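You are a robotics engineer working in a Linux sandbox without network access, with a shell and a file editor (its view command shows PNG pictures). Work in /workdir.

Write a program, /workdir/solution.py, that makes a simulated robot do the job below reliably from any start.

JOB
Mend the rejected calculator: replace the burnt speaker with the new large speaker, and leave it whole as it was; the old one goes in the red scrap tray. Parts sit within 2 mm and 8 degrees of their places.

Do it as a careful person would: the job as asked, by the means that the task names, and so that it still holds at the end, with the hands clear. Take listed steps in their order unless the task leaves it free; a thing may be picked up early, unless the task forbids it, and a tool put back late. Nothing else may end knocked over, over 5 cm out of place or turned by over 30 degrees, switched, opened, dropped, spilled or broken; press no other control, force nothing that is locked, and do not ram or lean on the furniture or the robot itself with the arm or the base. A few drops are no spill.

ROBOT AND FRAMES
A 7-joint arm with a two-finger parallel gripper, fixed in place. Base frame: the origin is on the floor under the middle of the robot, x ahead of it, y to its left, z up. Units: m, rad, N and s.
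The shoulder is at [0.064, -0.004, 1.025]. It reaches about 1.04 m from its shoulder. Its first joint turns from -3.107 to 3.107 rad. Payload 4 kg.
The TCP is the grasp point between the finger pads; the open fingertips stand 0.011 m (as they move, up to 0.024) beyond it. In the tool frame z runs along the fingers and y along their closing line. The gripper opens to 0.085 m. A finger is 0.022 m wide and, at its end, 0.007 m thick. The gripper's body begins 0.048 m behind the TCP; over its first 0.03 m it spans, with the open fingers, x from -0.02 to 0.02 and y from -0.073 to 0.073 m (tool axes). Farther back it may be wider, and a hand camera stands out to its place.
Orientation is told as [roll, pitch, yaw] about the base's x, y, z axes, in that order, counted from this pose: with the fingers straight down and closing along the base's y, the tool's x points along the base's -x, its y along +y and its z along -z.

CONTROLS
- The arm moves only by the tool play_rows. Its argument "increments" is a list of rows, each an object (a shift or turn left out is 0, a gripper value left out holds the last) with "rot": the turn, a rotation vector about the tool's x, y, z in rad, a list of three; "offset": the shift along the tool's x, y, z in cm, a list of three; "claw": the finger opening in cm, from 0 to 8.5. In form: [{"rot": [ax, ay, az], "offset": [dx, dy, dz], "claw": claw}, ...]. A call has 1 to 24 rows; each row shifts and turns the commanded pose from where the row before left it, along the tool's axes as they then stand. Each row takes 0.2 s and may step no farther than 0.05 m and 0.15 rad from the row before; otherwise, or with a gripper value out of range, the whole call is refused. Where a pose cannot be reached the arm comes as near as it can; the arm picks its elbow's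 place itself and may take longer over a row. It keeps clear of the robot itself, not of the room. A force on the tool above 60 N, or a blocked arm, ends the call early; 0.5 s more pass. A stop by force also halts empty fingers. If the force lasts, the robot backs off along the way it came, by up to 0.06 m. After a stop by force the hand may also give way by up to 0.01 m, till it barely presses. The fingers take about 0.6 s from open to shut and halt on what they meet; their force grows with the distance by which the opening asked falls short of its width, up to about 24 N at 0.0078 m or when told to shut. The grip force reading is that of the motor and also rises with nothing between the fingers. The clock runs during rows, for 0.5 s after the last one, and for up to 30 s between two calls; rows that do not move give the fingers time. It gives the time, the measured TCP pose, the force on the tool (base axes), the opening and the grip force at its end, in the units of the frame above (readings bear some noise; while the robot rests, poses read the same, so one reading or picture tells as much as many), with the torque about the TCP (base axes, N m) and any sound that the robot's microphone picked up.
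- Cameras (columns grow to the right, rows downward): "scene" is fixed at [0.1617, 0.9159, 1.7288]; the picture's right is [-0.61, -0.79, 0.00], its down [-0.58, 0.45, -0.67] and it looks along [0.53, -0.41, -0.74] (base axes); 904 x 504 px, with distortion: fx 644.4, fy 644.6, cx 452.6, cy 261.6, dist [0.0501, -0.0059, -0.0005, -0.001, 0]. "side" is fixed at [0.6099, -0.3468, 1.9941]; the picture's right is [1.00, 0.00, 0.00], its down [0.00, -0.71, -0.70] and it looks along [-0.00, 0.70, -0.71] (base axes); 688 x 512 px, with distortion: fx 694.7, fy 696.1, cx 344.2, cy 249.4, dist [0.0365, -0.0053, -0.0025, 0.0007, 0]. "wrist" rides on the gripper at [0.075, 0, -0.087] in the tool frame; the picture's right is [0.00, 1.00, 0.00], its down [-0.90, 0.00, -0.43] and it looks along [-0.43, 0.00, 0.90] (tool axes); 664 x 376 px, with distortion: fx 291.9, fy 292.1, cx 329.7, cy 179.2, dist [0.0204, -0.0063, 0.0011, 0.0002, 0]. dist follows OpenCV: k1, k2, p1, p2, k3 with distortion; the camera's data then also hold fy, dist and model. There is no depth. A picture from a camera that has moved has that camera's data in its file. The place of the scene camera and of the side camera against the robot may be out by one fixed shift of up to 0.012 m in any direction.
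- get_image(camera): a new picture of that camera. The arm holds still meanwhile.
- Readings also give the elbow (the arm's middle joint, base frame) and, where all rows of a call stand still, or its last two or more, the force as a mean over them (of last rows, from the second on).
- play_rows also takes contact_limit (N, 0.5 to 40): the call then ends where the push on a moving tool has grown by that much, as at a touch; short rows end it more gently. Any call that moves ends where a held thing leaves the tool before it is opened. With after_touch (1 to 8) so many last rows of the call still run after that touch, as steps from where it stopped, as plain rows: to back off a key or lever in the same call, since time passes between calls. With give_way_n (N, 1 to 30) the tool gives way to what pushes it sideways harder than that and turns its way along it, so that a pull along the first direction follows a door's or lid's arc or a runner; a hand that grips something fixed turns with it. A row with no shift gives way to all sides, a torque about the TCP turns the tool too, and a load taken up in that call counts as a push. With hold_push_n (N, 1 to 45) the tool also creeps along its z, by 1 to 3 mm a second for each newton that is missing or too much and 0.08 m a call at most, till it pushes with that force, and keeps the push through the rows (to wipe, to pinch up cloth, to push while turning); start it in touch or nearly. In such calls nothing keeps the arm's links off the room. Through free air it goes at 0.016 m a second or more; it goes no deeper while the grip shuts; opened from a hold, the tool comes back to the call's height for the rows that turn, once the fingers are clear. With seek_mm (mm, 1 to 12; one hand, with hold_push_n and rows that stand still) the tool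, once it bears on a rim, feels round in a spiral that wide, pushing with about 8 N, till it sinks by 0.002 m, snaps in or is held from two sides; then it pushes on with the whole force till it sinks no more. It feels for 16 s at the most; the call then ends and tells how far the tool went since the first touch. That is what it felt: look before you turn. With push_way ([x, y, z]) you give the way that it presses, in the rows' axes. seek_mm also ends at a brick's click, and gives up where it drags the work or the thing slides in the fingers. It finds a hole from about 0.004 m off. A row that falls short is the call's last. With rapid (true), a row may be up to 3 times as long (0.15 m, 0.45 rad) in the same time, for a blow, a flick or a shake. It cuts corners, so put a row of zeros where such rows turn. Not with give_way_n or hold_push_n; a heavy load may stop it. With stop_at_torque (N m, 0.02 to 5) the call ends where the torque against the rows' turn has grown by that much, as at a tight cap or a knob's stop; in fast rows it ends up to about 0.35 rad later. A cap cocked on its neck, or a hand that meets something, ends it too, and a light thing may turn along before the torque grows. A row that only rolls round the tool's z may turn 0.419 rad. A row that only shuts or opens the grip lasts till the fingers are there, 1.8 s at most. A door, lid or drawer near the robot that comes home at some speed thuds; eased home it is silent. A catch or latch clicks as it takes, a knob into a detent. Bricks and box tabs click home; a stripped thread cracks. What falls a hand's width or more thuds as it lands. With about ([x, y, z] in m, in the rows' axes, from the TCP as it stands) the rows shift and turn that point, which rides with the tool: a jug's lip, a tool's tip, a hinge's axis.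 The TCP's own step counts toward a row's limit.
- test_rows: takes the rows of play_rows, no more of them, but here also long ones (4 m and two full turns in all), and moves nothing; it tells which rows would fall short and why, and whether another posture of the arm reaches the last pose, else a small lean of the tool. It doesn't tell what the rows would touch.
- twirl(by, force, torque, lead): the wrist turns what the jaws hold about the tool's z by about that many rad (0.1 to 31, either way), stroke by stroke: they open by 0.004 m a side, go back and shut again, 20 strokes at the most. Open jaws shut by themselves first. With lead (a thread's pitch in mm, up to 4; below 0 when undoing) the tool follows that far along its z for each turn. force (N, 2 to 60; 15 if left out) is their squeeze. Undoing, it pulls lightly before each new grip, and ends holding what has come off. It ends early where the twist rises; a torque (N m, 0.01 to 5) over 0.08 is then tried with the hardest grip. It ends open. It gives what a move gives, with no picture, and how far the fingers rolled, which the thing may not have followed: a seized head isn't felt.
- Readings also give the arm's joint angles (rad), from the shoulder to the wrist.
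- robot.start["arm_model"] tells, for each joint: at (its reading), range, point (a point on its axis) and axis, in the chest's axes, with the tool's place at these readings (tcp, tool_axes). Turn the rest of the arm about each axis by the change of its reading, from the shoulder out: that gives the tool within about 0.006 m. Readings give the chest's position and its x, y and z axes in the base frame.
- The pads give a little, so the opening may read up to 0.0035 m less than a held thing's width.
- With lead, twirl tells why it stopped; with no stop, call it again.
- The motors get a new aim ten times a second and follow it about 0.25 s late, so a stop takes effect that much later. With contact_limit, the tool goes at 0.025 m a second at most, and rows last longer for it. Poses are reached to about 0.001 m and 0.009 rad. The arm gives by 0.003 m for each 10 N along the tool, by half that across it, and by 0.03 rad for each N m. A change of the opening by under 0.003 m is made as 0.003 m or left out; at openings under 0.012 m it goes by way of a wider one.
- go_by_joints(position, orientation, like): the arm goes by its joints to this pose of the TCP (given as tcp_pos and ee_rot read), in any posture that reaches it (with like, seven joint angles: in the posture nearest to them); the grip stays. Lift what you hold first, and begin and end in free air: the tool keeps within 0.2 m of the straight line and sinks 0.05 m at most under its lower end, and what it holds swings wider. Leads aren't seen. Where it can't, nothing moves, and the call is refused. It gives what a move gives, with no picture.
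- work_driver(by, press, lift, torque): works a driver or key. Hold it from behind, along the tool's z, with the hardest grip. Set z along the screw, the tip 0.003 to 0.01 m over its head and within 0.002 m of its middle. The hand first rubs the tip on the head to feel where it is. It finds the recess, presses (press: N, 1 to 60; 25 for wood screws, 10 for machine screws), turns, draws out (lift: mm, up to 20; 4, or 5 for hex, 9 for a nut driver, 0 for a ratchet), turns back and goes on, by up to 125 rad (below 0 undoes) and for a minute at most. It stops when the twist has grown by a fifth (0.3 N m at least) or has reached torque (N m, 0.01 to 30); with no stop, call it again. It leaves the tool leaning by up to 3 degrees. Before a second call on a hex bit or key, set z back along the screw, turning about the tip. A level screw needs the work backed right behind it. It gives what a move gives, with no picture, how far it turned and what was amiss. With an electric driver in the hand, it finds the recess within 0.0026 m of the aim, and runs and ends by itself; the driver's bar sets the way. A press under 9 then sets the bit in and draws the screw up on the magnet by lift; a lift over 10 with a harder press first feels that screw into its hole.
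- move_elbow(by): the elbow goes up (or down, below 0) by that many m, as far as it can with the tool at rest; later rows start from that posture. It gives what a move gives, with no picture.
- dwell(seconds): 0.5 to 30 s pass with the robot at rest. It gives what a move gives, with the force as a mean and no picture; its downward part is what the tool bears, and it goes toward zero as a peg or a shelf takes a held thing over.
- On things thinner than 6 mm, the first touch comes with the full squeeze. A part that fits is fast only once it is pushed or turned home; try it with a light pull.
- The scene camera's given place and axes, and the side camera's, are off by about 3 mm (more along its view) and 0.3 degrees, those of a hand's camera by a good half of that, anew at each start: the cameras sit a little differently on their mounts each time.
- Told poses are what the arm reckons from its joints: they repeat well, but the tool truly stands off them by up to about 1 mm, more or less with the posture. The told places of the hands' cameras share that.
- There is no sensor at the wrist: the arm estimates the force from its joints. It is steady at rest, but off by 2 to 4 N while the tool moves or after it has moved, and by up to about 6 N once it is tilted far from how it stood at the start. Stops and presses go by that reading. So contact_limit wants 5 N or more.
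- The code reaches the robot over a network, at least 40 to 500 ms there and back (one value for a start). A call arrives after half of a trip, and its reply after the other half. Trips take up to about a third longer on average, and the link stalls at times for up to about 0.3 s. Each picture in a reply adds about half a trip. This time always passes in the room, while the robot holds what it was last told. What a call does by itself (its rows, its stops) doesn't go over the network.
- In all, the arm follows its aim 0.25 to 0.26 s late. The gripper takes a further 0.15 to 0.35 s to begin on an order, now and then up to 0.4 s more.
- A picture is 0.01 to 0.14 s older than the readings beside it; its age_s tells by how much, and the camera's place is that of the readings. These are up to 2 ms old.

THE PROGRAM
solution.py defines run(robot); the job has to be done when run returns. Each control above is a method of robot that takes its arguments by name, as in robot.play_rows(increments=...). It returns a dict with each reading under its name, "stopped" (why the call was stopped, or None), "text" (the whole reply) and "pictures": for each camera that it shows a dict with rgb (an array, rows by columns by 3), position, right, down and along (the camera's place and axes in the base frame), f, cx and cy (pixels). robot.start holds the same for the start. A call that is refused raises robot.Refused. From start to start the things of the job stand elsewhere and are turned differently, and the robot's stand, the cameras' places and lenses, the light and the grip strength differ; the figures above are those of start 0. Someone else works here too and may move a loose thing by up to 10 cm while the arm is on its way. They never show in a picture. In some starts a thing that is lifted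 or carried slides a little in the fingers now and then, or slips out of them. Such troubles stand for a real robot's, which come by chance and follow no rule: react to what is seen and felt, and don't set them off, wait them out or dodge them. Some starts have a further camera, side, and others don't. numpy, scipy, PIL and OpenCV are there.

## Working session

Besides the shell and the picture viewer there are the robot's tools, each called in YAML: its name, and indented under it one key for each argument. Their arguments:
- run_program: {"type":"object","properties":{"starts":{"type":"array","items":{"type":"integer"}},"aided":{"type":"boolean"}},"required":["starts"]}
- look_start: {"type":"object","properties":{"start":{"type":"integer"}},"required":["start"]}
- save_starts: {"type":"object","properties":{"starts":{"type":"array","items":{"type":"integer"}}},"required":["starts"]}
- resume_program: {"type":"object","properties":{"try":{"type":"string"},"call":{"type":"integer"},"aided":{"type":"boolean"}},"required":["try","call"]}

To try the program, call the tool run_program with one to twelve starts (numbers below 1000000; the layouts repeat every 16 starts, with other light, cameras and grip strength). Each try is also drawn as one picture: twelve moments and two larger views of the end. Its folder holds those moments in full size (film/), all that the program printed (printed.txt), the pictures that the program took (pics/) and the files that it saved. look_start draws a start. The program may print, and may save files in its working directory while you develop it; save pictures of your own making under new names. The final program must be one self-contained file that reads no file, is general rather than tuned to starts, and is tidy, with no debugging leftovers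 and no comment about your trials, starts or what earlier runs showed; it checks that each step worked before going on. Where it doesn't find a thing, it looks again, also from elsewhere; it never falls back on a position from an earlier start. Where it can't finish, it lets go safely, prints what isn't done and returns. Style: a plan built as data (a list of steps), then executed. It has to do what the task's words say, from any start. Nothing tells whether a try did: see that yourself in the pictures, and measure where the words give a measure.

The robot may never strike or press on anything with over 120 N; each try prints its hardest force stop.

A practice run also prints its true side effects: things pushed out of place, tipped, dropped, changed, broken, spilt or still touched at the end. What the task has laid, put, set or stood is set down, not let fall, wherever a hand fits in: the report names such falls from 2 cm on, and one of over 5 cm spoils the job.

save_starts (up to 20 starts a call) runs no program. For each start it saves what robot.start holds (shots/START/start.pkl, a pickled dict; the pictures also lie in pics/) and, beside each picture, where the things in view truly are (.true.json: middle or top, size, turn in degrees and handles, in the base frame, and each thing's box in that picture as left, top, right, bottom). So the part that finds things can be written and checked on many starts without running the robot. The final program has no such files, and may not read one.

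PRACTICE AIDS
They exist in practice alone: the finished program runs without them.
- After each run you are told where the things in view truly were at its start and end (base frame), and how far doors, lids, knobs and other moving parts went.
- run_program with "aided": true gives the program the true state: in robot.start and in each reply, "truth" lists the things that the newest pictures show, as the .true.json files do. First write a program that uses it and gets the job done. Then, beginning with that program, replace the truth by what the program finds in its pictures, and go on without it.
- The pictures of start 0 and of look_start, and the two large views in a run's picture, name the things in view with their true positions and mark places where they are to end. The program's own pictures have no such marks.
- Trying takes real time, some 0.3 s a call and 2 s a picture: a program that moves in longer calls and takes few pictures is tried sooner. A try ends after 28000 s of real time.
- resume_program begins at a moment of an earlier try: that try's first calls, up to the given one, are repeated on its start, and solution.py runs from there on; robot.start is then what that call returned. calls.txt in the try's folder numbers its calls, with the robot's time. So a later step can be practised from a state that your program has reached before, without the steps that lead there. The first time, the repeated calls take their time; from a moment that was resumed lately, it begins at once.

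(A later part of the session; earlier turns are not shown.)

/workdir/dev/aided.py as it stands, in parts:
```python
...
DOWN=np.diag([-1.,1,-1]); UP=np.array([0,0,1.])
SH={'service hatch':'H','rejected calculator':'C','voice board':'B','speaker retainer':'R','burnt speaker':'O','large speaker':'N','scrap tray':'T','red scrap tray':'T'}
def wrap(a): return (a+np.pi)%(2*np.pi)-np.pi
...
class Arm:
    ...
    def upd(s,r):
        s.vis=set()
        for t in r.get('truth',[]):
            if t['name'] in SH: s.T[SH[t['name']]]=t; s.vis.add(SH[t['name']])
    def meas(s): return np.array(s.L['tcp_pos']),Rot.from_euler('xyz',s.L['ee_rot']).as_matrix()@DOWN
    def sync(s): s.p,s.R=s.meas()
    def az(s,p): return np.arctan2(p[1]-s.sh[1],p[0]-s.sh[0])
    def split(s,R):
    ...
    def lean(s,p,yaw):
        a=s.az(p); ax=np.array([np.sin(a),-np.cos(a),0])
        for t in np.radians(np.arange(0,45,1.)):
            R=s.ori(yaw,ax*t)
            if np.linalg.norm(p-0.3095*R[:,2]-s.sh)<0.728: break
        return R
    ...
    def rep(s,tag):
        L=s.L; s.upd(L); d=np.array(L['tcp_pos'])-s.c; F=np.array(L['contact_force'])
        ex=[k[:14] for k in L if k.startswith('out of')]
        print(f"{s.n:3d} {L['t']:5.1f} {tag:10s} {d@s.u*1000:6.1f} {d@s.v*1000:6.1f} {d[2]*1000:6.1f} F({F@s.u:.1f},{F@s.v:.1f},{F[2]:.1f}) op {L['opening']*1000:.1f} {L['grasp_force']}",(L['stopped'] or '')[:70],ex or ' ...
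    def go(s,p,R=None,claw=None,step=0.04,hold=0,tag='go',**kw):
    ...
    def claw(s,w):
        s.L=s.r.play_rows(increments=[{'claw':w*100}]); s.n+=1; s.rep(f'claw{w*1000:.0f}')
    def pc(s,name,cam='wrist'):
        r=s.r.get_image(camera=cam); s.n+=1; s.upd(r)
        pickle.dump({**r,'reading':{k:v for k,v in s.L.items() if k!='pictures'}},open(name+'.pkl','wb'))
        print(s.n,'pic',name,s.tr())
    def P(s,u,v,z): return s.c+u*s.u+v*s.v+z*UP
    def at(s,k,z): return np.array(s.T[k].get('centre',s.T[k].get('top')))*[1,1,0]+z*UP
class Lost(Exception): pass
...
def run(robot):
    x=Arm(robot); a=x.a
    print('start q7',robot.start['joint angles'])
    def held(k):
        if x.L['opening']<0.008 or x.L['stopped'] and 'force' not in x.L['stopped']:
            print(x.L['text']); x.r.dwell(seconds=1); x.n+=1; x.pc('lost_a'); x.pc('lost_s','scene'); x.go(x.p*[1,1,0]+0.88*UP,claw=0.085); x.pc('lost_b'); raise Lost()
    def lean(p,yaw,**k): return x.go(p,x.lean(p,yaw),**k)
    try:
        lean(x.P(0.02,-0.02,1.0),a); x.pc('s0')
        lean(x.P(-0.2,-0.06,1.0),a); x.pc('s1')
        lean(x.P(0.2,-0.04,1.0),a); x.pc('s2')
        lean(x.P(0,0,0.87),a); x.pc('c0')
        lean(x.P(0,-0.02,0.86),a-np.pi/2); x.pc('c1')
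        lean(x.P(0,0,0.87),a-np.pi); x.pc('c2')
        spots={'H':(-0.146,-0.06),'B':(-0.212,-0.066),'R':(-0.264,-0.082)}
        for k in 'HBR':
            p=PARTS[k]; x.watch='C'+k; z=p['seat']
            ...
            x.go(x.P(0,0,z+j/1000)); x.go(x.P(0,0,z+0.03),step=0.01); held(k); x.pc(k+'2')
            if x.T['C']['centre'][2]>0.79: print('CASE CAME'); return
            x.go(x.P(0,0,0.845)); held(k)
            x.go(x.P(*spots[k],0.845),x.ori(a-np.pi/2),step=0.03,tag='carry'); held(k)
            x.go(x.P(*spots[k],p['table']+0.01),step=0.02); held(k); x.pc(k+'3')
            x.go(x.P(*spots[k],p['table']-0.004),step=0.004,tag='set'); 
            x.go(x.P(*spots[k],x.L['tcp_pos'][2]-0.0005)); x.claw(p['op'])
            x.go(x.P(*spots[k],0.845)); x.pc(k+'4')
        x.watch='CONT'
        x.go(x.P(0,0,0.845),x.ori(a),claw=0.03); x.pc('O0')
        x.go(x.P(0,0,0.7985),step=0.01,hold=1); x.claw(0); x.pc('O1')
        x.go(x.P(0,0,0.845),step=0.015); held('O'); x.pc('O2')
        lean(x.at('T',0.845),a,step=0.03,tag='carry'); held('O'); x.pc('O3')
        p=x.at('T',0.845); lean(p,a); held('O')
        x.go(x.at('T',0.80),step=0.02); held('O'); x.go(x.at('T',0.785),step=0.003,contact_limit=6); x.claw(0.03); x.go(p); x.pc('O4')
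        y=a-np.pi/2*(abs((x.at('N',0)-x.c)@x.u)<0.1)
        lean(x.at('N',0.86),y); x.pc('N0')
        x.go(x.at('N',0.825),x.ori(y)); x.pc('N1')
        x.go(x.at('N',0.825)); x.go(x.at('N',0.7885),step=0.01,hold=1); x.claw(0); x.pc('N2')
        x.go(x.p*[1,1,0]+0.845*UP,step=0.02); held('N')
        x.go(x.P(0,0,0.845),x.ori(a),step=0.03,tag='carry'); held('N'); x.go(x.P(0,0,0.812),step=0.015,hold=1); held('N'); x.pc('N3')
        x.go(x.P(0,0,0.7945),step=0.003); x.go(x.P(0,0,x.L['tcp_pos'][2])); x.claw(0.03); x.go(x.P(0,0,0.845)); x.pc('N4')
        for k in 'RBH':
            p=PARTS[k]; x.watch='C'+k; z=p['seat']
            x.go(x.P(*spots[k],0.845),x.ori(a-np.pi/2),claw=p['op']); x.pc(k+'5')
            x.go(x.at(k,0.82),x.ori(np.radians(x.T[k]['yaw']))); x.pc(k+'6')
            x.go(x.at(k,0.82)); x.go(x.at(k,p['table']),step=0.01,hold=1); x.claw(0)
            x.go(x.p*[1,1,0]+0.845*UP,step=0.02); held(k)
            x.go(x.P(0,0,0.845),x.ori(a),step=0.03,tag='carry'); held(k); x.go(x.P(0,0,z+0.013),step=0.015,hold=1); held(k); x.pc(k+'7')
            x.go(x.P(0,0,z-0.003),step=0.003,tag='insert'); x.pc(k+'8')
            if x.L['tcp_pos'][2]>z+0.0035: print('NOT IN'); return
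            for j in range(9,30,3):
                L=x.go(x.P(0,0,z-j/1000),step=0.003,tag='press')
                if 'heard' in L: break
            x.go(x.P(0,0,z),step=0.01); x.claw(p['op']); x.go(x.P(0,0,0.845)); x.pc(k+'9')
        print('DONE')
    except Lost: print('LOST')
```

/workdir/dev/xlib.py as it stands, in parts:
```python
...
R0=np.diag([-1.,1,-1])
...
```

View /workdir/pics/z1.png

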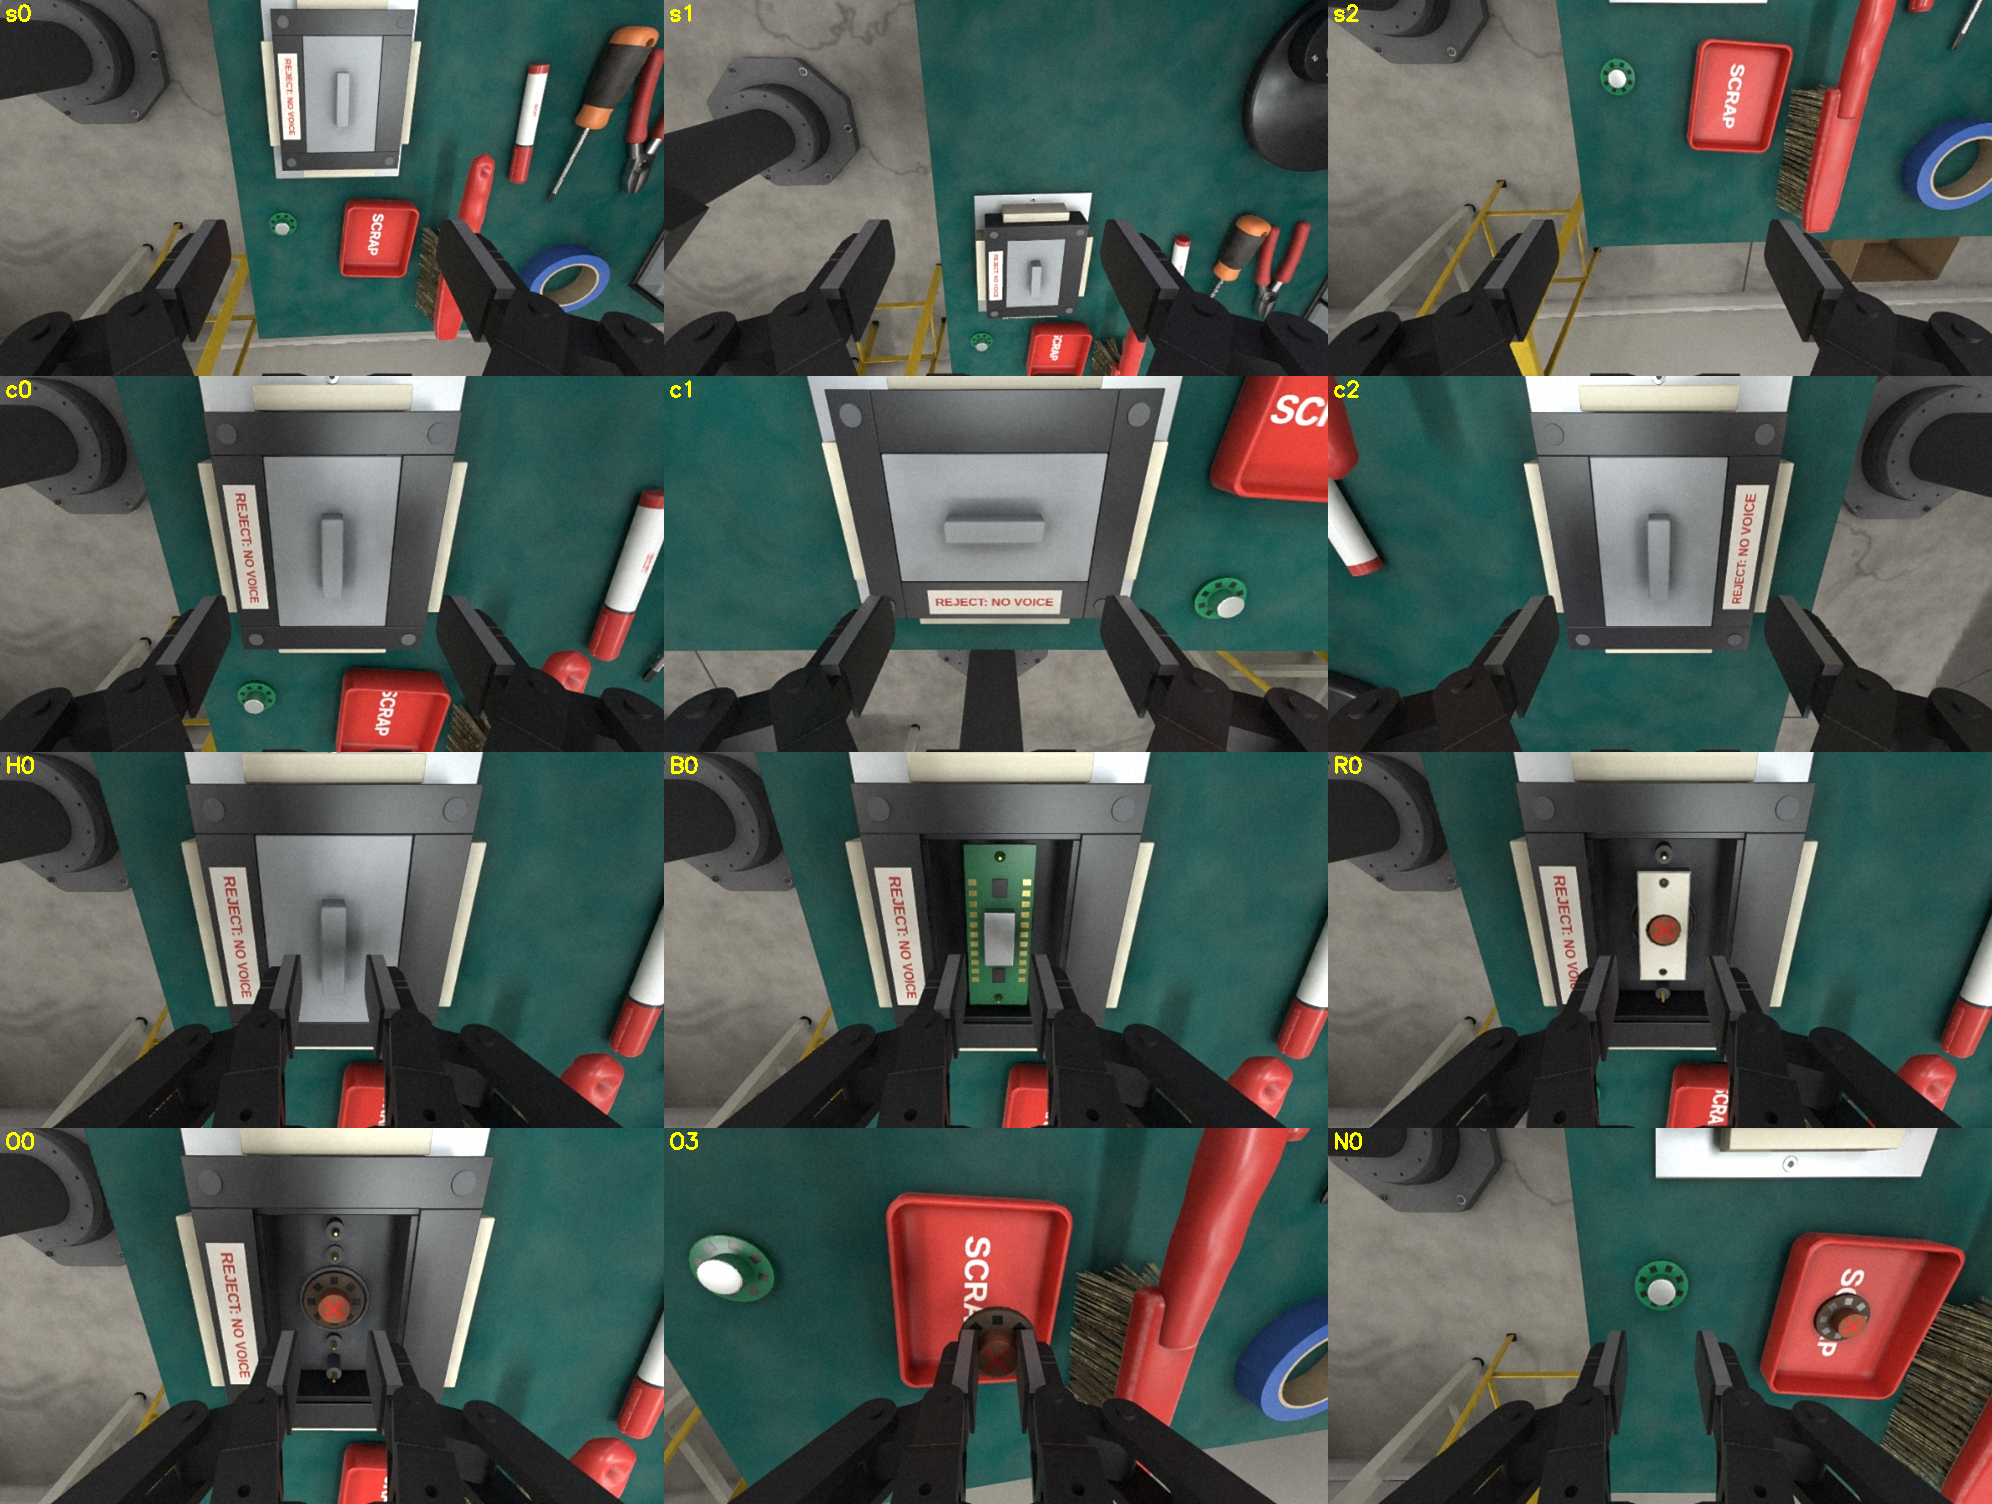

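View /workdir/pics/z.png

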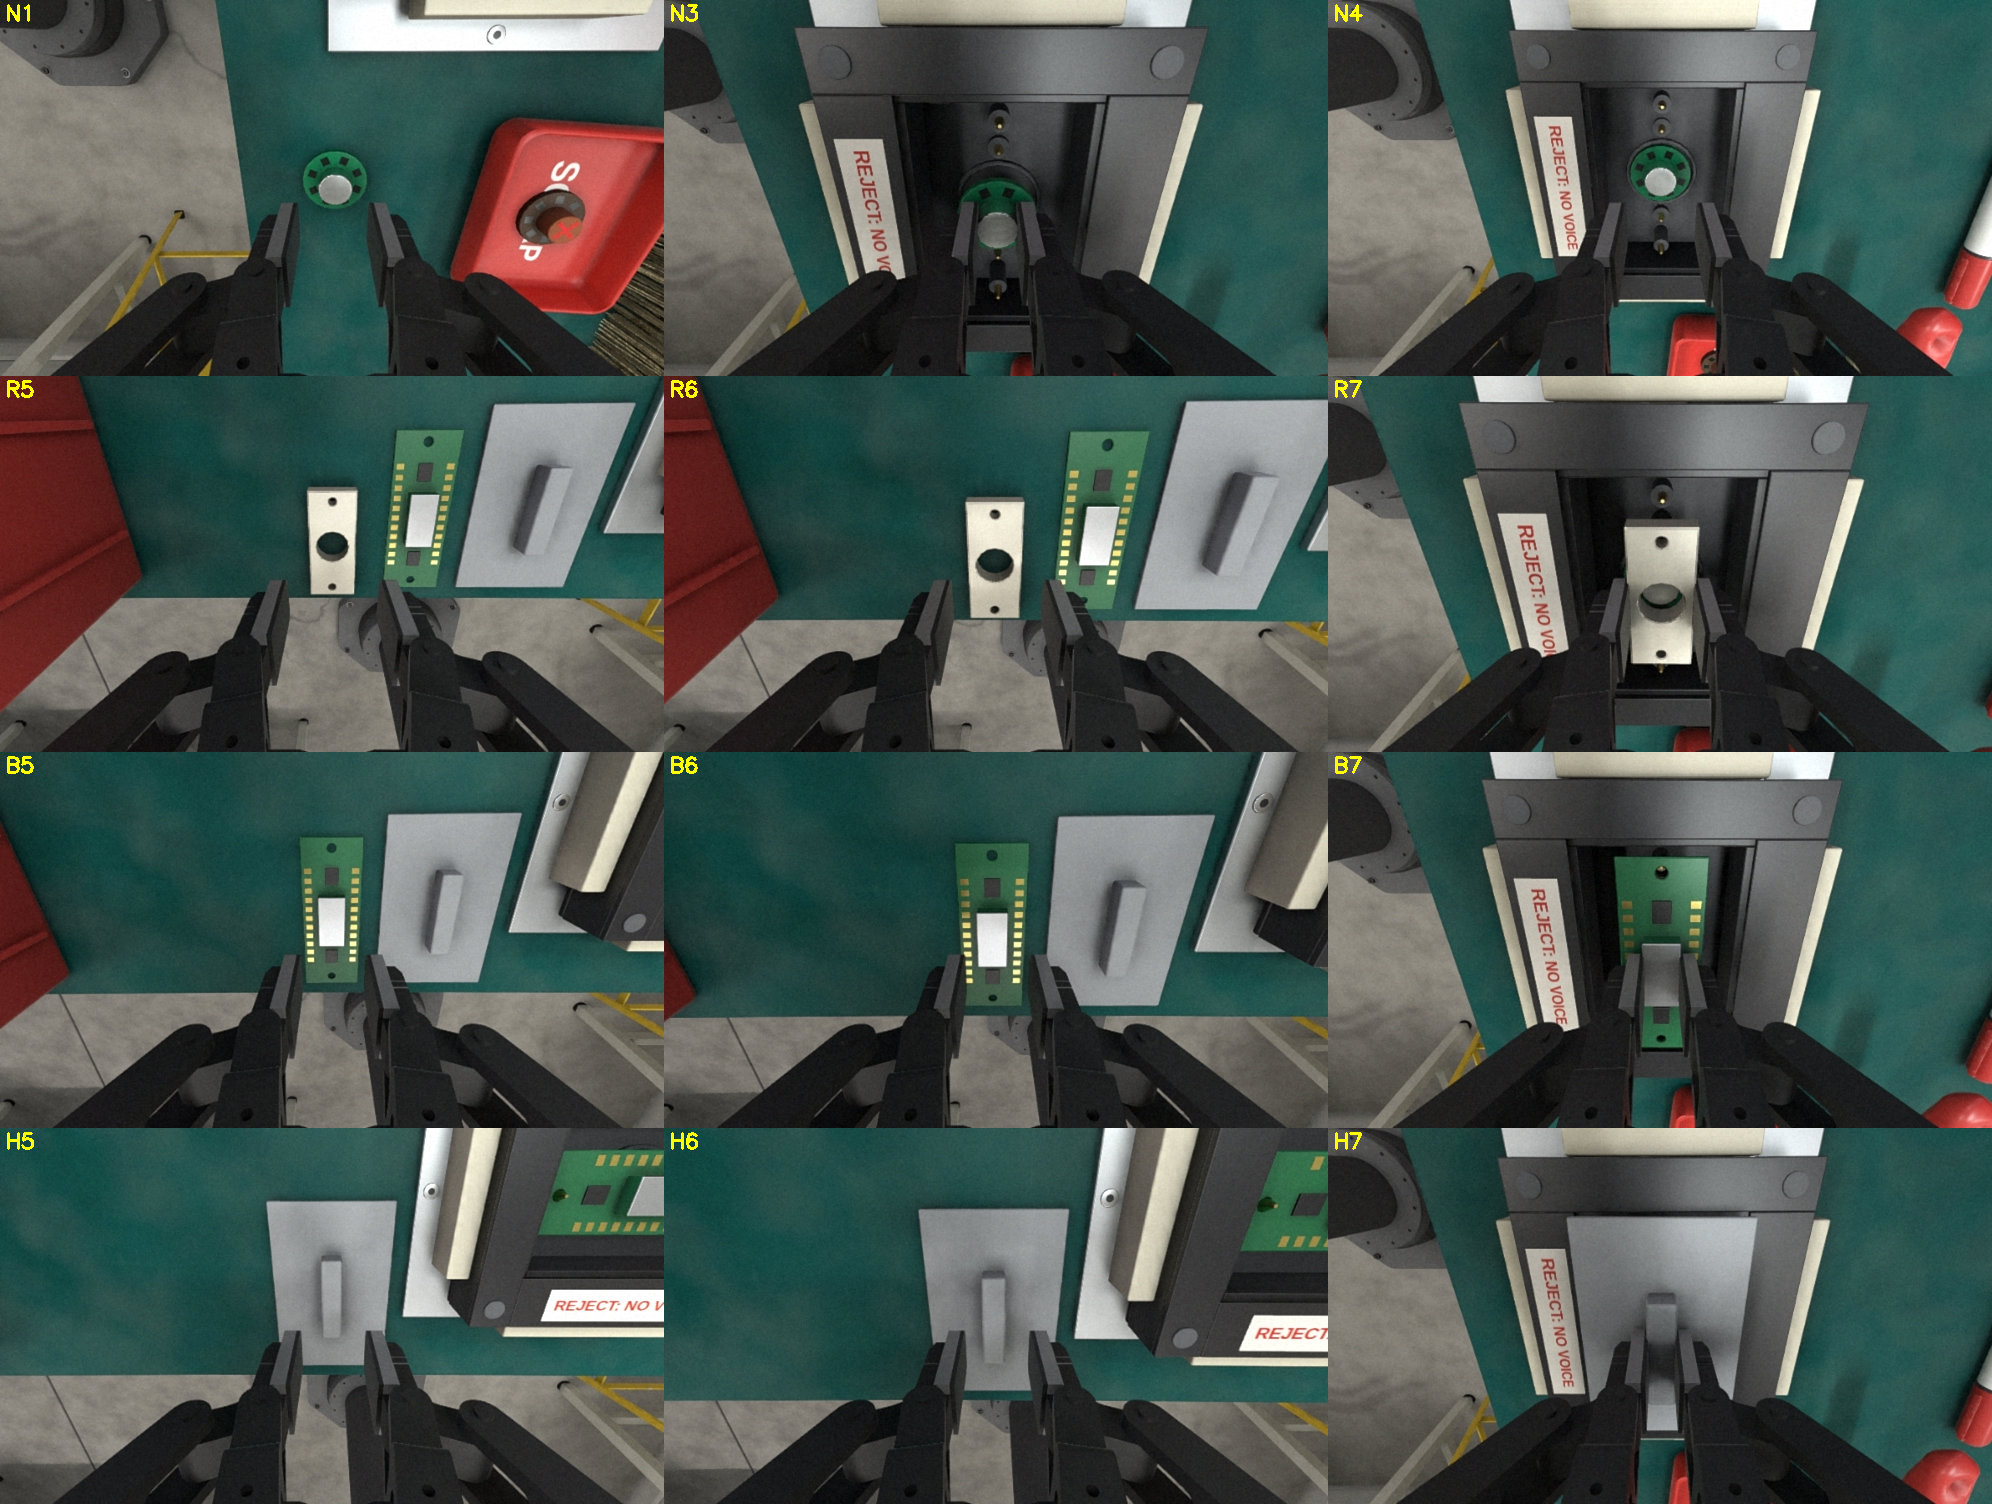

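```bash
cd /workdir && python3 - <<'E'
s=open('dev/aided.py').read()
s=s.replace("""        lean(x.P(0.02,-0.02,1.0),a); x.pc('s0')""","""        p0=x.P(0.02,-0.02,1.0); R0=x.lean(p0,a); az=x.az(p0)
        x.L=robot.go_by_joints(position=list(p0),orientation=list(Rot.from_matrix(R0@DOWN).as_euler('xyz')),like=[az,0.7,0,0.9,0,1.4,wrap(np.pi+a-az)]); x.n+=1; x.sync(); x.rep('joints'); print(x.L['joint angles'])
        lean(x.P(0.02,-0.02,1.0),a); x.pc('s0')""")
s=s.replace("""            if t['name'] in SH: s.T[SH[t['name']]]=t; s.vis.add(SH[t['name']])""","""            if t['name'] in SH:
                k=SH[t['name']]
                if k in s.T and k not in getattr(s,'watch','') and np.linalg.norm(np.array(t['centre'])-s.T[k]['centre'])>0.004: print('MOVED',k,s.T[k]['centre'],s.T[k]['yaw'],t['centre'],t['yaw'])
                s.T[k]=t; s.vis.add(k)""")
s=s.replace("""            x.go(x.P(0,0,z-0.003),step=0.003,tag='insert'); x.pc(k+'8')
            if x.L['tcp_pos'][2]>z+0.0035: print('NOT IN'); return
""","""            d=(x.at('C',0)-x.at(k,0))@x.u; du=(x.p-x.c)@x.u+d; dz=x.L['tcp_pos'][2]-x.T[k]['centre'][2]-{'H':0.0205,'B':0.0225,'R':0.0205}[k]; print('INHAND',k,round(du,4),round(dz,4),x.T[k].get('tilt')); z+=dz
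            x.go(x.P(du,0,z+0.013),hold=1)
            x.go(x.P(du,0,z-0.003),step=0.003,tag='insert'); x.pc(k+'8')
            if x.L['tcp_pos'][2]>z+0.004: print('NOT IN'); return
""")
s=s.replace("L=x.go(x.P(0,0,z-j/1000),step=0.003,tag='press')","L=x.go(x.P(du,0,z-j/1000),step=0.003,tag='press')")
s=s.replace("x.go(x.P(0,0,z),step=0.01); x.claw(p['op']); x.go(x.P(0,0,0.845)); x.pc(k+'9')","x.go(x.P(du,0,z),step=0.01); x.claw(p['op']); x.go(x.P(0,0,0.845)); x.pc(k+'9')")
s=s.replace("x.watch='CONT'","x.watch='CO'").replace("        y=a-np.pi/2*","        x.watch='CN'; y=a-np.pi/2*")
open('dev/aided.py','w').write(s); open('solution.py','w').write(s)
E
echo ok
```

```text
ok
```

run_program:
  starts: [10,15,4,8,2,3,5,6]
  aided: true

```text
start 10: the program crashed; ended at 6 s after 1 calls; force stops 0; side effects: none; picture: runs/013_start10/film.png
truly, at the start (base frame, m): large speaker middle [0.565, 0.343, 0.767], turned -70.0 degrees; service hatch middle [0.498, 0.485, 0.804], turned -45.0 degrees; red scrap tray top [0.659, 0.272, 0.764], turned -59.0 degrees
truly, at the end (base frame, m): large speaker middle [0.565, 0.343, 0.767], turned -70.0 degrees; service hatch middle [0.498, 0.485, 0.804], turned -45.0 degrees; red scrap tray top [0.659, 0.272, 0.764], turned -59.0 degrees; rejected calculator middle [0.498, 0.485, 0.783], turned -45.0 degrees; hand brush middle [0.735, 0.453, 0.799], turned -42.0 degrees; marker pen middle [0.679, 0.608, 0.769], turned -39.0 degrees; scrap tray middle [0.659, 0.272, 0.772], turned -59.0 degrees; cross screwdriver middle [0.728, 0.658, 0.775], turned -49.0 degrees; desk fan vanes middle [0.536, 0.878, 1.025], turned to 0.0 degrees (shut 0.0, open 180.0); pliers middle [0.781, 0.708,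 0.768], turned -37.0 degrees
truly, parts that move: desk fan vanes turns from 0 (shut) to 180 (open) degrees: 0 at the start, 0 to 0 on the way, 0 at the end
start q7 [2.096, -0.759, 1.393, 1.564, 0.752, 1.698, 2.492]
Traceback (most recent call last):
  File "solution.py", line 87, in run
    x.L=robot.go_by_joints(position=list(p0),orientation=list(Rot.from_matrix(R0@DOWN).as_euler('xyz')),like=[az,0.7,0,0.9,0,1.4,wrap(np.pi+a-az)]); x.n+=1; x.sync(); x.rep('joints'); print(x.L['joint angles'])
                                                                                                                                                                       ~~~~~^^^^^^^^^^
  File "solution.py", line 41, in rep
    L=s.L; s.upd(L); d=np.array(L['tcp_pos'])-s.c; F=np.array(L['contact_force'])
           ~~~~~^^^
  File "solution.py", line 16, in upd
    if k in s.T and k not in getattr(s,'watch','') and np.linalg.norm(np.array(t['centre'])-s.T[k]['centre'])>0.004: print('MOVED',k,s.T[k]['centre'],s.T[k]['yaw'],t['centre'],t['yaw'])
                                                                               ~^^^^^^^^^^
KeyError: 'centre'

start 15: the program crashed; ended at 5 s after 1 calls; force stops 0; side effects: none; picture: runs/013_start15/film.png
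truly, at the start (base frame, m): large speaker middle [0.383, 0.45, 0.767], turned 50.0 degrees; service hatch middle [0.463, 0.52, 0.804], turned -45.0 degrees; red scrap tray top [0.537, 0.359, 0.764], turned -45.0 degrees
truly, at the end (base frame, m): large speaker middle [0.383, 0.45, 0.767], turned 50.0 degrees; service hatch middle [0.463, 0.52, 0.804], turned -45.0 degrees; red scrap tray top [0.537, 0.359, 0.764], turned -45.0 degrees; rejected calculator middle [0.463, 0.52, 0.783], turned -45.0 degrees; scrap tray middle [0.537, 0.359, 0.772], turned -45.0 degrees; hand brush middle [0.7, 0.488, 0.799], turned -42.0 degrees; marker pen middle [0.643, 0.643, 0.769], turned -39.0 degrees; cross screwdriver middle [0.693, 0.693, 0.775], turned -49.0 degrees; desk fan vanes middle [0.501, 0.913, 1.025], turned to 0.0 degrees (shut 0.0, open 180.0); pliers middle [0.746, 0.743, 0.768], turned -37.0 degrees
truly, parts that move: desk fan vanes turns from 0 (shut) to 180 (open) degrees: 0 at the start, 0 to 0 on the way, 0 at the end
start q7 [2.239, -0.668, 1.421, 1.424, 0.679, 1.775, 2.445]
Traceback (most recent call last):
  File "solution.py", line 87, in run
    x.L=robot.go_by_joints(position=list(p0),orientation=list(Rot.from_matrix(R0@DOWN).as_euler('xyz')),like=[az,0.7,0,0.9,0,1.4,wrap(np.pi+a-az)]); x.n+=1; x.sync(); x.rep('joints'); print(x.L['joint angles'])
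                                                                                                                                                                       ~~~~~^^^^^^^^^^
  File "solution.py", line 41, in rep
    L=s.L; s.upd(L); d=np.array(L['tcp_pos'])-s.c; F=np.array(L['contact_force'])
           ~~~~~^^^
  File "solution.py", line 16, in upd
    if k in s.T and k not in getattr(s,'watch','') and np.linalg.norm(np.array(t['centre'])-s.T[k]['centre'])>0.004: print('MOVED',k,s.T[k]['centre'],s.T[k]['yaw'],t['centre'],t['yaw'])
                                                                               ~^^^^^^^^^^
KeyError: 'centre'

start 4: the program crashed; ended at 5 s after 1 calls; force stops 0; side effects: none; picture: runs/013_start4/film.png
truly, at the start (base frame, m): large speaker middle [0.539, 0.33, 0.767], turned 27.0 degrees; service hatch middle [0.463, 0.52, 0.804], turned -45.0 degrees; red scrap tray top [0.614, 0.412, 0.764], turned -90.0 degrees
truly, at the end (base frame, m): large speaker middle [0.539, 0.33, 0.767], turned 27.0 degrees; service hatch middle [0.463, 0.52, 0.804], turned -45.0 degrees; red scrap tray top [0.614, 0.412, 0.764], turned -90.0 degrees; rejected calculator middle [0.463, 0.52, 0.783], turned -45.0 degrees; scrap tray middle [0.614, 0.412, 0.772], turned -90.0 degrees; hand brush middle [0.7, 0.488, 0.799], turned -42.0 degrees; marker pen middle [0.643, 0.644, 0.769], turned -39.0 degrees; cross screwdriver middle [0.693, 0.693, 0.775], turned -49.0 degrees; desk fan vanes middle [0.501, 0.913, 1.025], turned to 0.0 degrees (shut 0.0, open 180.0); pliers middle [0.745, 0.743, 0.768], turned -37.0 degrees
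truly, parts that move: desk fan vanes turns from 0 (shut) to 180 (open) degrees: 0 at the start, 0 to 0 on the way, 0 at the end
start q7 [-0.592, 0.435, -1.124, 1.576, 0.396, 1.386, 2.573]
Traceback (most recent call last):
  File "solution.py", line 87, in run
    x.L=robot.go_by_joints(position=list(p0),orientation=list(Rot.from_matrix(R0@DOWN).as_euler('xyz')),like=[az,0.7,0,0.9,0,1.4,wrap(np.pi+a-az)]); x.n+=1; x.sync(); x.rep('joints'); print(x.L['joint angles'])
                                                                                                                                                                       ~~~~~^^^^^^^^^^
  File "solution.py", line 41, in rep
    L=s.L; s.upd(L); d=np.array(L['tcp_pos'])-s.c; F=np.array(L['contact_force'])
           ~~~~~^^^
  File "solution.py", line 16, in upd
    if k in s.T and k not in getattr(s,'watch','') and np.linalg.norm(np.array(t['centre'])-s.T[k]['centre'])>0.004: print('MOVED',k,s.T[k]['centre'],s.T[k]['yaw'],t['centre'],t['yaw'])
                                                                               ~^^^^^^^^^^
KeyError: 'centre'

start 8: the program crashed; ended at 0 s after 0 calls; force stops 0; side effects: none; picture: runs/013_start8/film.png
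truly, at the start (base frame, m): large speaker middle [0.543, 0.316, 0.767], turned -105.0 degrees; service hatch middle [0.428, 0.414, 0.804], turned -45.0 degrees; red scrap tray top [0.62, 0.235, 0.764], turned -26.0 degrees; scrap tray middle [0.62, 0.235, 0.772], turned -26.0 degrees
truly, at the end (base frame, m): large speaker middle [0.543, 0.316, 0.767], turned -105.0 degrees; service hatch middle [0.428, 0.414, 0.804], turned -45.0 degrees; red scrap tray top [0.62, 0.235, 0.764], turned -26.0 degrees; scrap tray middle [0.62, 0.235, 0.772], turned -26.0 degrees
Traceback (most recent call last):
  File "solution.py", line 79, in run
    x=Arm(robot); a=x.a
  File "solution.py", line 9, in __init__
    s.r=robot; s.L=robot.start; s.sh=np.array([0.06,0,1.025]); s.sync(); s.T={}; s.upd(s.L); s.watch='C'; s.n=0
                                                                                 ~~~~~^^^^^
  File "solution.py", line 16, in upd
    if k in s.T and k not in getattr(s,'watch','') and np.linalg.norm(np.array(t['centre'])-s.T[k]['centre'])>0.004: print('MOVED',k,s.T[k]['centre'],s.T[k]['yaw'],t['centre'],t['yaw'])
                                                                                            ~~~~~~^^^^^^^^^^
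KeyError: 'centre'

start 2: the program crashed; ended at 3 s after 1 calls; force stops 0; side effects: none; picture: runs/013_start2/film.png
truly, at the start (base frame, m): large speaker middle [0.486, 0.338, 0.767], turned 91.0 degrees; service hatch middle [0.428, 0.485, 0.804], turned -45.0 degrees; red scrap tray top [0.597, 0.293, 0.764], turned -54.0 degrees; rejected calculator middle [0.428, 0.485, 0.783], turned -45.0 degrees
truly, at the end (base frame, m): large speaker middle [0.486, 0.338, 0.767], turned 91.0 degrees; service hatch middle [0.428, 0.485, 0.804], turned -45.0 degrees; red scrap tray top [0.597, 0.293, 0.764], turned -54.0 degrees; rejected calculator middle [0.428, 0.485, 0.783], turned -45.0 degrees; hand brush middle [0.665, 0.453, 0.799], turned -42.0 degrees; marker pen middle [0.608, 0.608, 0.769], turned -39.0 degrees; scrap tray middle [0.597, 0.293, 0.772], turned -54.0 degrees; cross screwdriver middle [0.657, 0.658, 0.775], turned -49.0 degrees; desk fan vanes middle [0.466, 0.878, 1.025], turned to 0.0 degrees (shut 0.0, open 180.0); pliers middle [0.71, 0.708, 0.768], turned -37.0 degrees
truly, parts that move: desk fan vanes turns from 0 (shut) to 180 (open) degrees: 0 at the start, 0 to 0 on the way, 0 at the end
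start q7 [1.129, 0.08, 0.0, 1.588, 0.0, 1.473, 2.012]
Traceback (most recent call last):
  File "solution.py", line 87, in run
    x.L=robot.go_by_joints(position=list(p0),orientation=list(Rot.from_matrix(R0@DOWN).as_euler('xyz')),like=[az,0.7,0,0.9,0,1.4,wrap(np.pi+a-az)]); x.n+=1; x.sync(); x.rep('joints'); print(x.L['joint angles'])
                                                                                                                                                                       ~~~~~^^^^^^^^^^
  File "solution.py", line 41, in rep
    L=s.L; s.upd(L); d=np.array(L['tcp_pos'])-s.c; F=np.array(L['contact_force'])
           ~~~~~^^^
  File "solution.py", line 16, in upd
    if k in s.T and k not in getattr(s,'watch','') and np.linalg.norm(np.array(t['centre'])-s.T[k]['centre'])>0.004: print('MOVED',k,s.T[k]['centre'],s.T[k]['yaw'],t['centre'],t['yaw'])
                                                                               ~^^^^^^^^^^
KeyError: 'centre'

start 3: the program crashed; ended at 3 s after 1 calls; force stops 0; side effects: none; picture: runs/013_start3/film.png
truly, at the start (base frame, m): large speaker middle [0.562, 0.314, 0.767], turned 135.0 degrees; service hatch middle [0.498, 0.485, 0.804], turned -45.0 degrees; red scrap tray top [0.709, 0.288, 0.764], turned -33.0 degrees; rejected calculator middle [0.498, 0.485, 0.783], turned -45.0 degrees
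truly, at the end (base frame, m): large speaker middle [0.562, 0.314, 0.767], turned 135.0 degrees; service hatch middle [0.498, 0.485, 0.804], turned -45.0 degrees; red scrap tray top [0.709, 0.288, 0.764], turned -33.0 degrees; rejected calculator middle [0.498, 0.485, 0.783], turned -45.0 degrees; hand brush middle [0.735, 0.453, 0.799], turned -42.0 degrees; marker pen middle [0.679, 0.608, 0.769], turned -39.0 degrees; scrap tray middle [0.709, 0.288, 0.772], turned -33.0 degrees; cross screwdriver middle [0.728, 0.658, 0.775], turned -49.0 degrees; desk fan vanes middle [0.536, 0.878, 1.025], turned to 0.0 degrees (shut 0.0, open 180.0); pliers middle [0.781, 0.708, 0.768], turned -37.0 degrees
truly, parts that move: desk fan vanes turns from 0 (shut) to 180 (open) degrees: 0 at the start, 0 to 0 on the way, 0 at the end
start q7 [1.108, 0.297, -0.009, 1.501, 0.002, 1.34, 2.025]
Traceback (most recent call last):
  File "solution.py", line 87, in run
    x.L=robot.go_by_joints(position=list(p0),orientation=list(Rot.from_matrix(R0@DOWN).as_euler('xyz')),like=[az,0.7,0,0.9,0,1.4,wrap(np.pi+a-az)]); x.n+=1; x.sync(); x.rep('joints'); print(x.L['joint angles'])
                                                                                                                                                                       ~~~~~^^^^^^^^^^
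  File "solution.py", line 41, in rep
    L=s.L; s.upd(L); d=np.array(L['tcp_pos'])-s.c; F=np.array(L['contact_force'])
           ~~~~~^^^
  File "solution.py", line 16, in upd
    if k in s.T and k not in getattr(s,'watch','') and np.linalg.norm(np.array(t['centre'])-s.T[k]['centre'])>0.004: print('MOVED',k,s.T[k]['centre'],s.T[k]['yaw'],t['centre'],t['yaw'])
                                                                               ~^^^^^^^^^^
KeyError: 'centre'

start 5: the program crashed; ended at 3 s after 1 calls; force stops 0; side effects: none; picture: runs/013_start5/film.png
truly, at the start (base frame, m): large speaker middle [0.434, 0.295, 0.767], turned 1.0 degrees; service hatch middle [0.392, 0.449, 0.804], turned -45.0 degrees; red scrap tray top [0.567, 0.235, 0.764], turned -27.0 degrees; red reject bin middle [0.07, 0.778, 0.822], turned -45.0 degrees; rejected calculator middle [0.392, 0.449, 0.783], turned -45.0 degrees
truly, at the end (base frame, m): large speaker middle [0.434, 0.295, 0.767], turned 1.0 degrees; service hatch middle [0.392, 0.449, 0.804], turned -45.0 degrees; red scrap tray top [0.567, 0.235, 0.764], turned -27.0 degrees; rejected calculator middle [0.392, 0.449, 0.783], turned -45.0 degrees; hand brush middle [0.629, 0.417, 0.799], turned -42.0 degrees; marker pen middle [0.573, 0.573, 0.769], turned -39.0 degrees; scrap tray middle [0.567, 0.235, 0.772], turned -27.0 degrees; cross screwdriver middle [0.622, 0.622, 0.775], turned -49.0 degrees; desk fan vanes middle [0.43, 0.842, 1.025], turned to 0.0 degrees (shut 0.0, open 180.0); pliers middle [0.675, 0.672, 0.768], turned -37.0 degrees
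truly, parts that move: desk fan vanes turns from 0 (shut) to 180 (open) degrees: 0 at the start, 0 to 0 on the way, 0 at the end
start q7 [1.639, 0.38, 0.002, 1.449, 0.0, 1.314, 1.504]
Traceback (most recent call last):
  File "solution.py", line 87, in run
    x.L=robot.go_by_joints(position=list(p0),orientation=list(Rot.from_matrix(R0@DOWN).as_euler('xyz')),like=[az,0.7,0,0.9,0,1.4,wrap(np.pi+a-az)]); x.n+=1; x.sync(); x.rep('joints'); print(x.L['joint angles'])
                                                                                                                                                                       ~~~~~^^^^^^^^^^
  File "solution.py", line 41, in rep
    L=s.L; s.upd(L); d=np.array(L['tcp_pos'])-s.c; F=np.array(L['contact_force'])
           ~~~~~^^^
  File "solution.py", line 16, in upd
    if k in s.T and k not in getattr(s,'watch','') and np.linalg.norm(np.array(t['centre'])-s.T[k]['centre'])>0.004: print('MOVED',k,s.T[k]['centre'],s.T[k]['yaw'],t['centre'],t['yaw'])
                                                                               ~^^^^^^^^^^
KeyError: 'centre'

start 6: the program crashed; ended at 2 s after 1 calls; force stops 0; side effects: none; picture: runs/013_start6/film.png
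truly, at the start (base frame, m): large speaker middle [0.52, 0.276, 0.767], turned -174.0 degrees; service hatch middle [0.463, 0.449, 0.804], turned -45.0 degrees; red scrap tray top [0.63, 0.329, 0.764], turned -173.0 degrees; rejected calculator middle [0.463, 0.449, 0.783], turned -45.0 degrees
truly, at the end (base frame, m): large speaker middle [0.52, 0.276, 0.767], turned -174.0 degrees; service hatch middle [0.463, 0.449, 0.804], turned -45.0 degrees; red scrap tray top [0.63, 0.329, 0.764], turned -173.0 degrees; rejected calculator middle [0.463, 0.449, 0.783], turned -45.0 degrees; scrap tray middle [0.63, 0.329, 0.772], turned -173.0 degrees; hand brush middle [0.7, 0.417, 0.799], turned -42.0 degrees; marker pen middle [0.643, 0.573, 0.769], turned -39.0 degrees; cross screwdriver middle [0.693, 0.623, 0.775], turned -49.0 degrees; desk fan vanes middle [0.501, 0.842, 1.025], turned to 0.0 degrees (shut 0.0, open 180.0); pliers middle [0.745, 0.672, 0.768], turned -37.0 degrees
truly, parts that move: desk fan vanes turns from 0 (shut) to 180 (open) degrees: 0 at the start, 0 to 0 on the way, 0 at the end
start q7 [1.208, 0.304, -0.031, 1.419, 0.01, 1.419, 1.901]
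Traceback (most recent call last):
  File "solution.py", line 87, in run
    x.L=robot.go_by_joints(position=list(p0),orientation=list(Rot.from_matrix(R0@DOWN).as_euler('xyz')),like=[az,0.7,0,0.9,0,1.4,wrap(np.pi+a-az)]); x.n+=1; x.sync(); x.rep('joints'); print(x.L['joint angles'])
                                                                                                                                                                       ~~~~~^^^^^^^^^^
  File "solution.py", line 41, in rep
    L=s.L; s.upd(L); d=np.array(L['tcp_pos'])-s.c; F=np.array(L['contact_force'])
           ~~~~~^^^
  File "solution.py", line 16, in upd
    if k in s.T and k not in getattr(s,'watch','') and np.linalg.norm(np.array(t['centre'])-s.T[k]['centre'])>0.004: print('MOVED',k,s.T[k]['centre'],s.T[k]['yaw'],t['centre'],t['yaw'])
                                                                               ~^^^^^^^^^^
KeyError: 'centre'
```

```bash
cd /workdir && rm -rf runs/013_* && sed -i "s/,'red scrap tray':'T'}/}/" dev/aided.py && cp dev/aided.py solution.py && grep -n "^SH" solution.py
```

```text
4:SH={'service hatch':'H','rejected calculator':'C','voice board':'B','speaker retainer':'R','burnt speaker':'O','large speaker':'N','scrap tray':'T'}
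```

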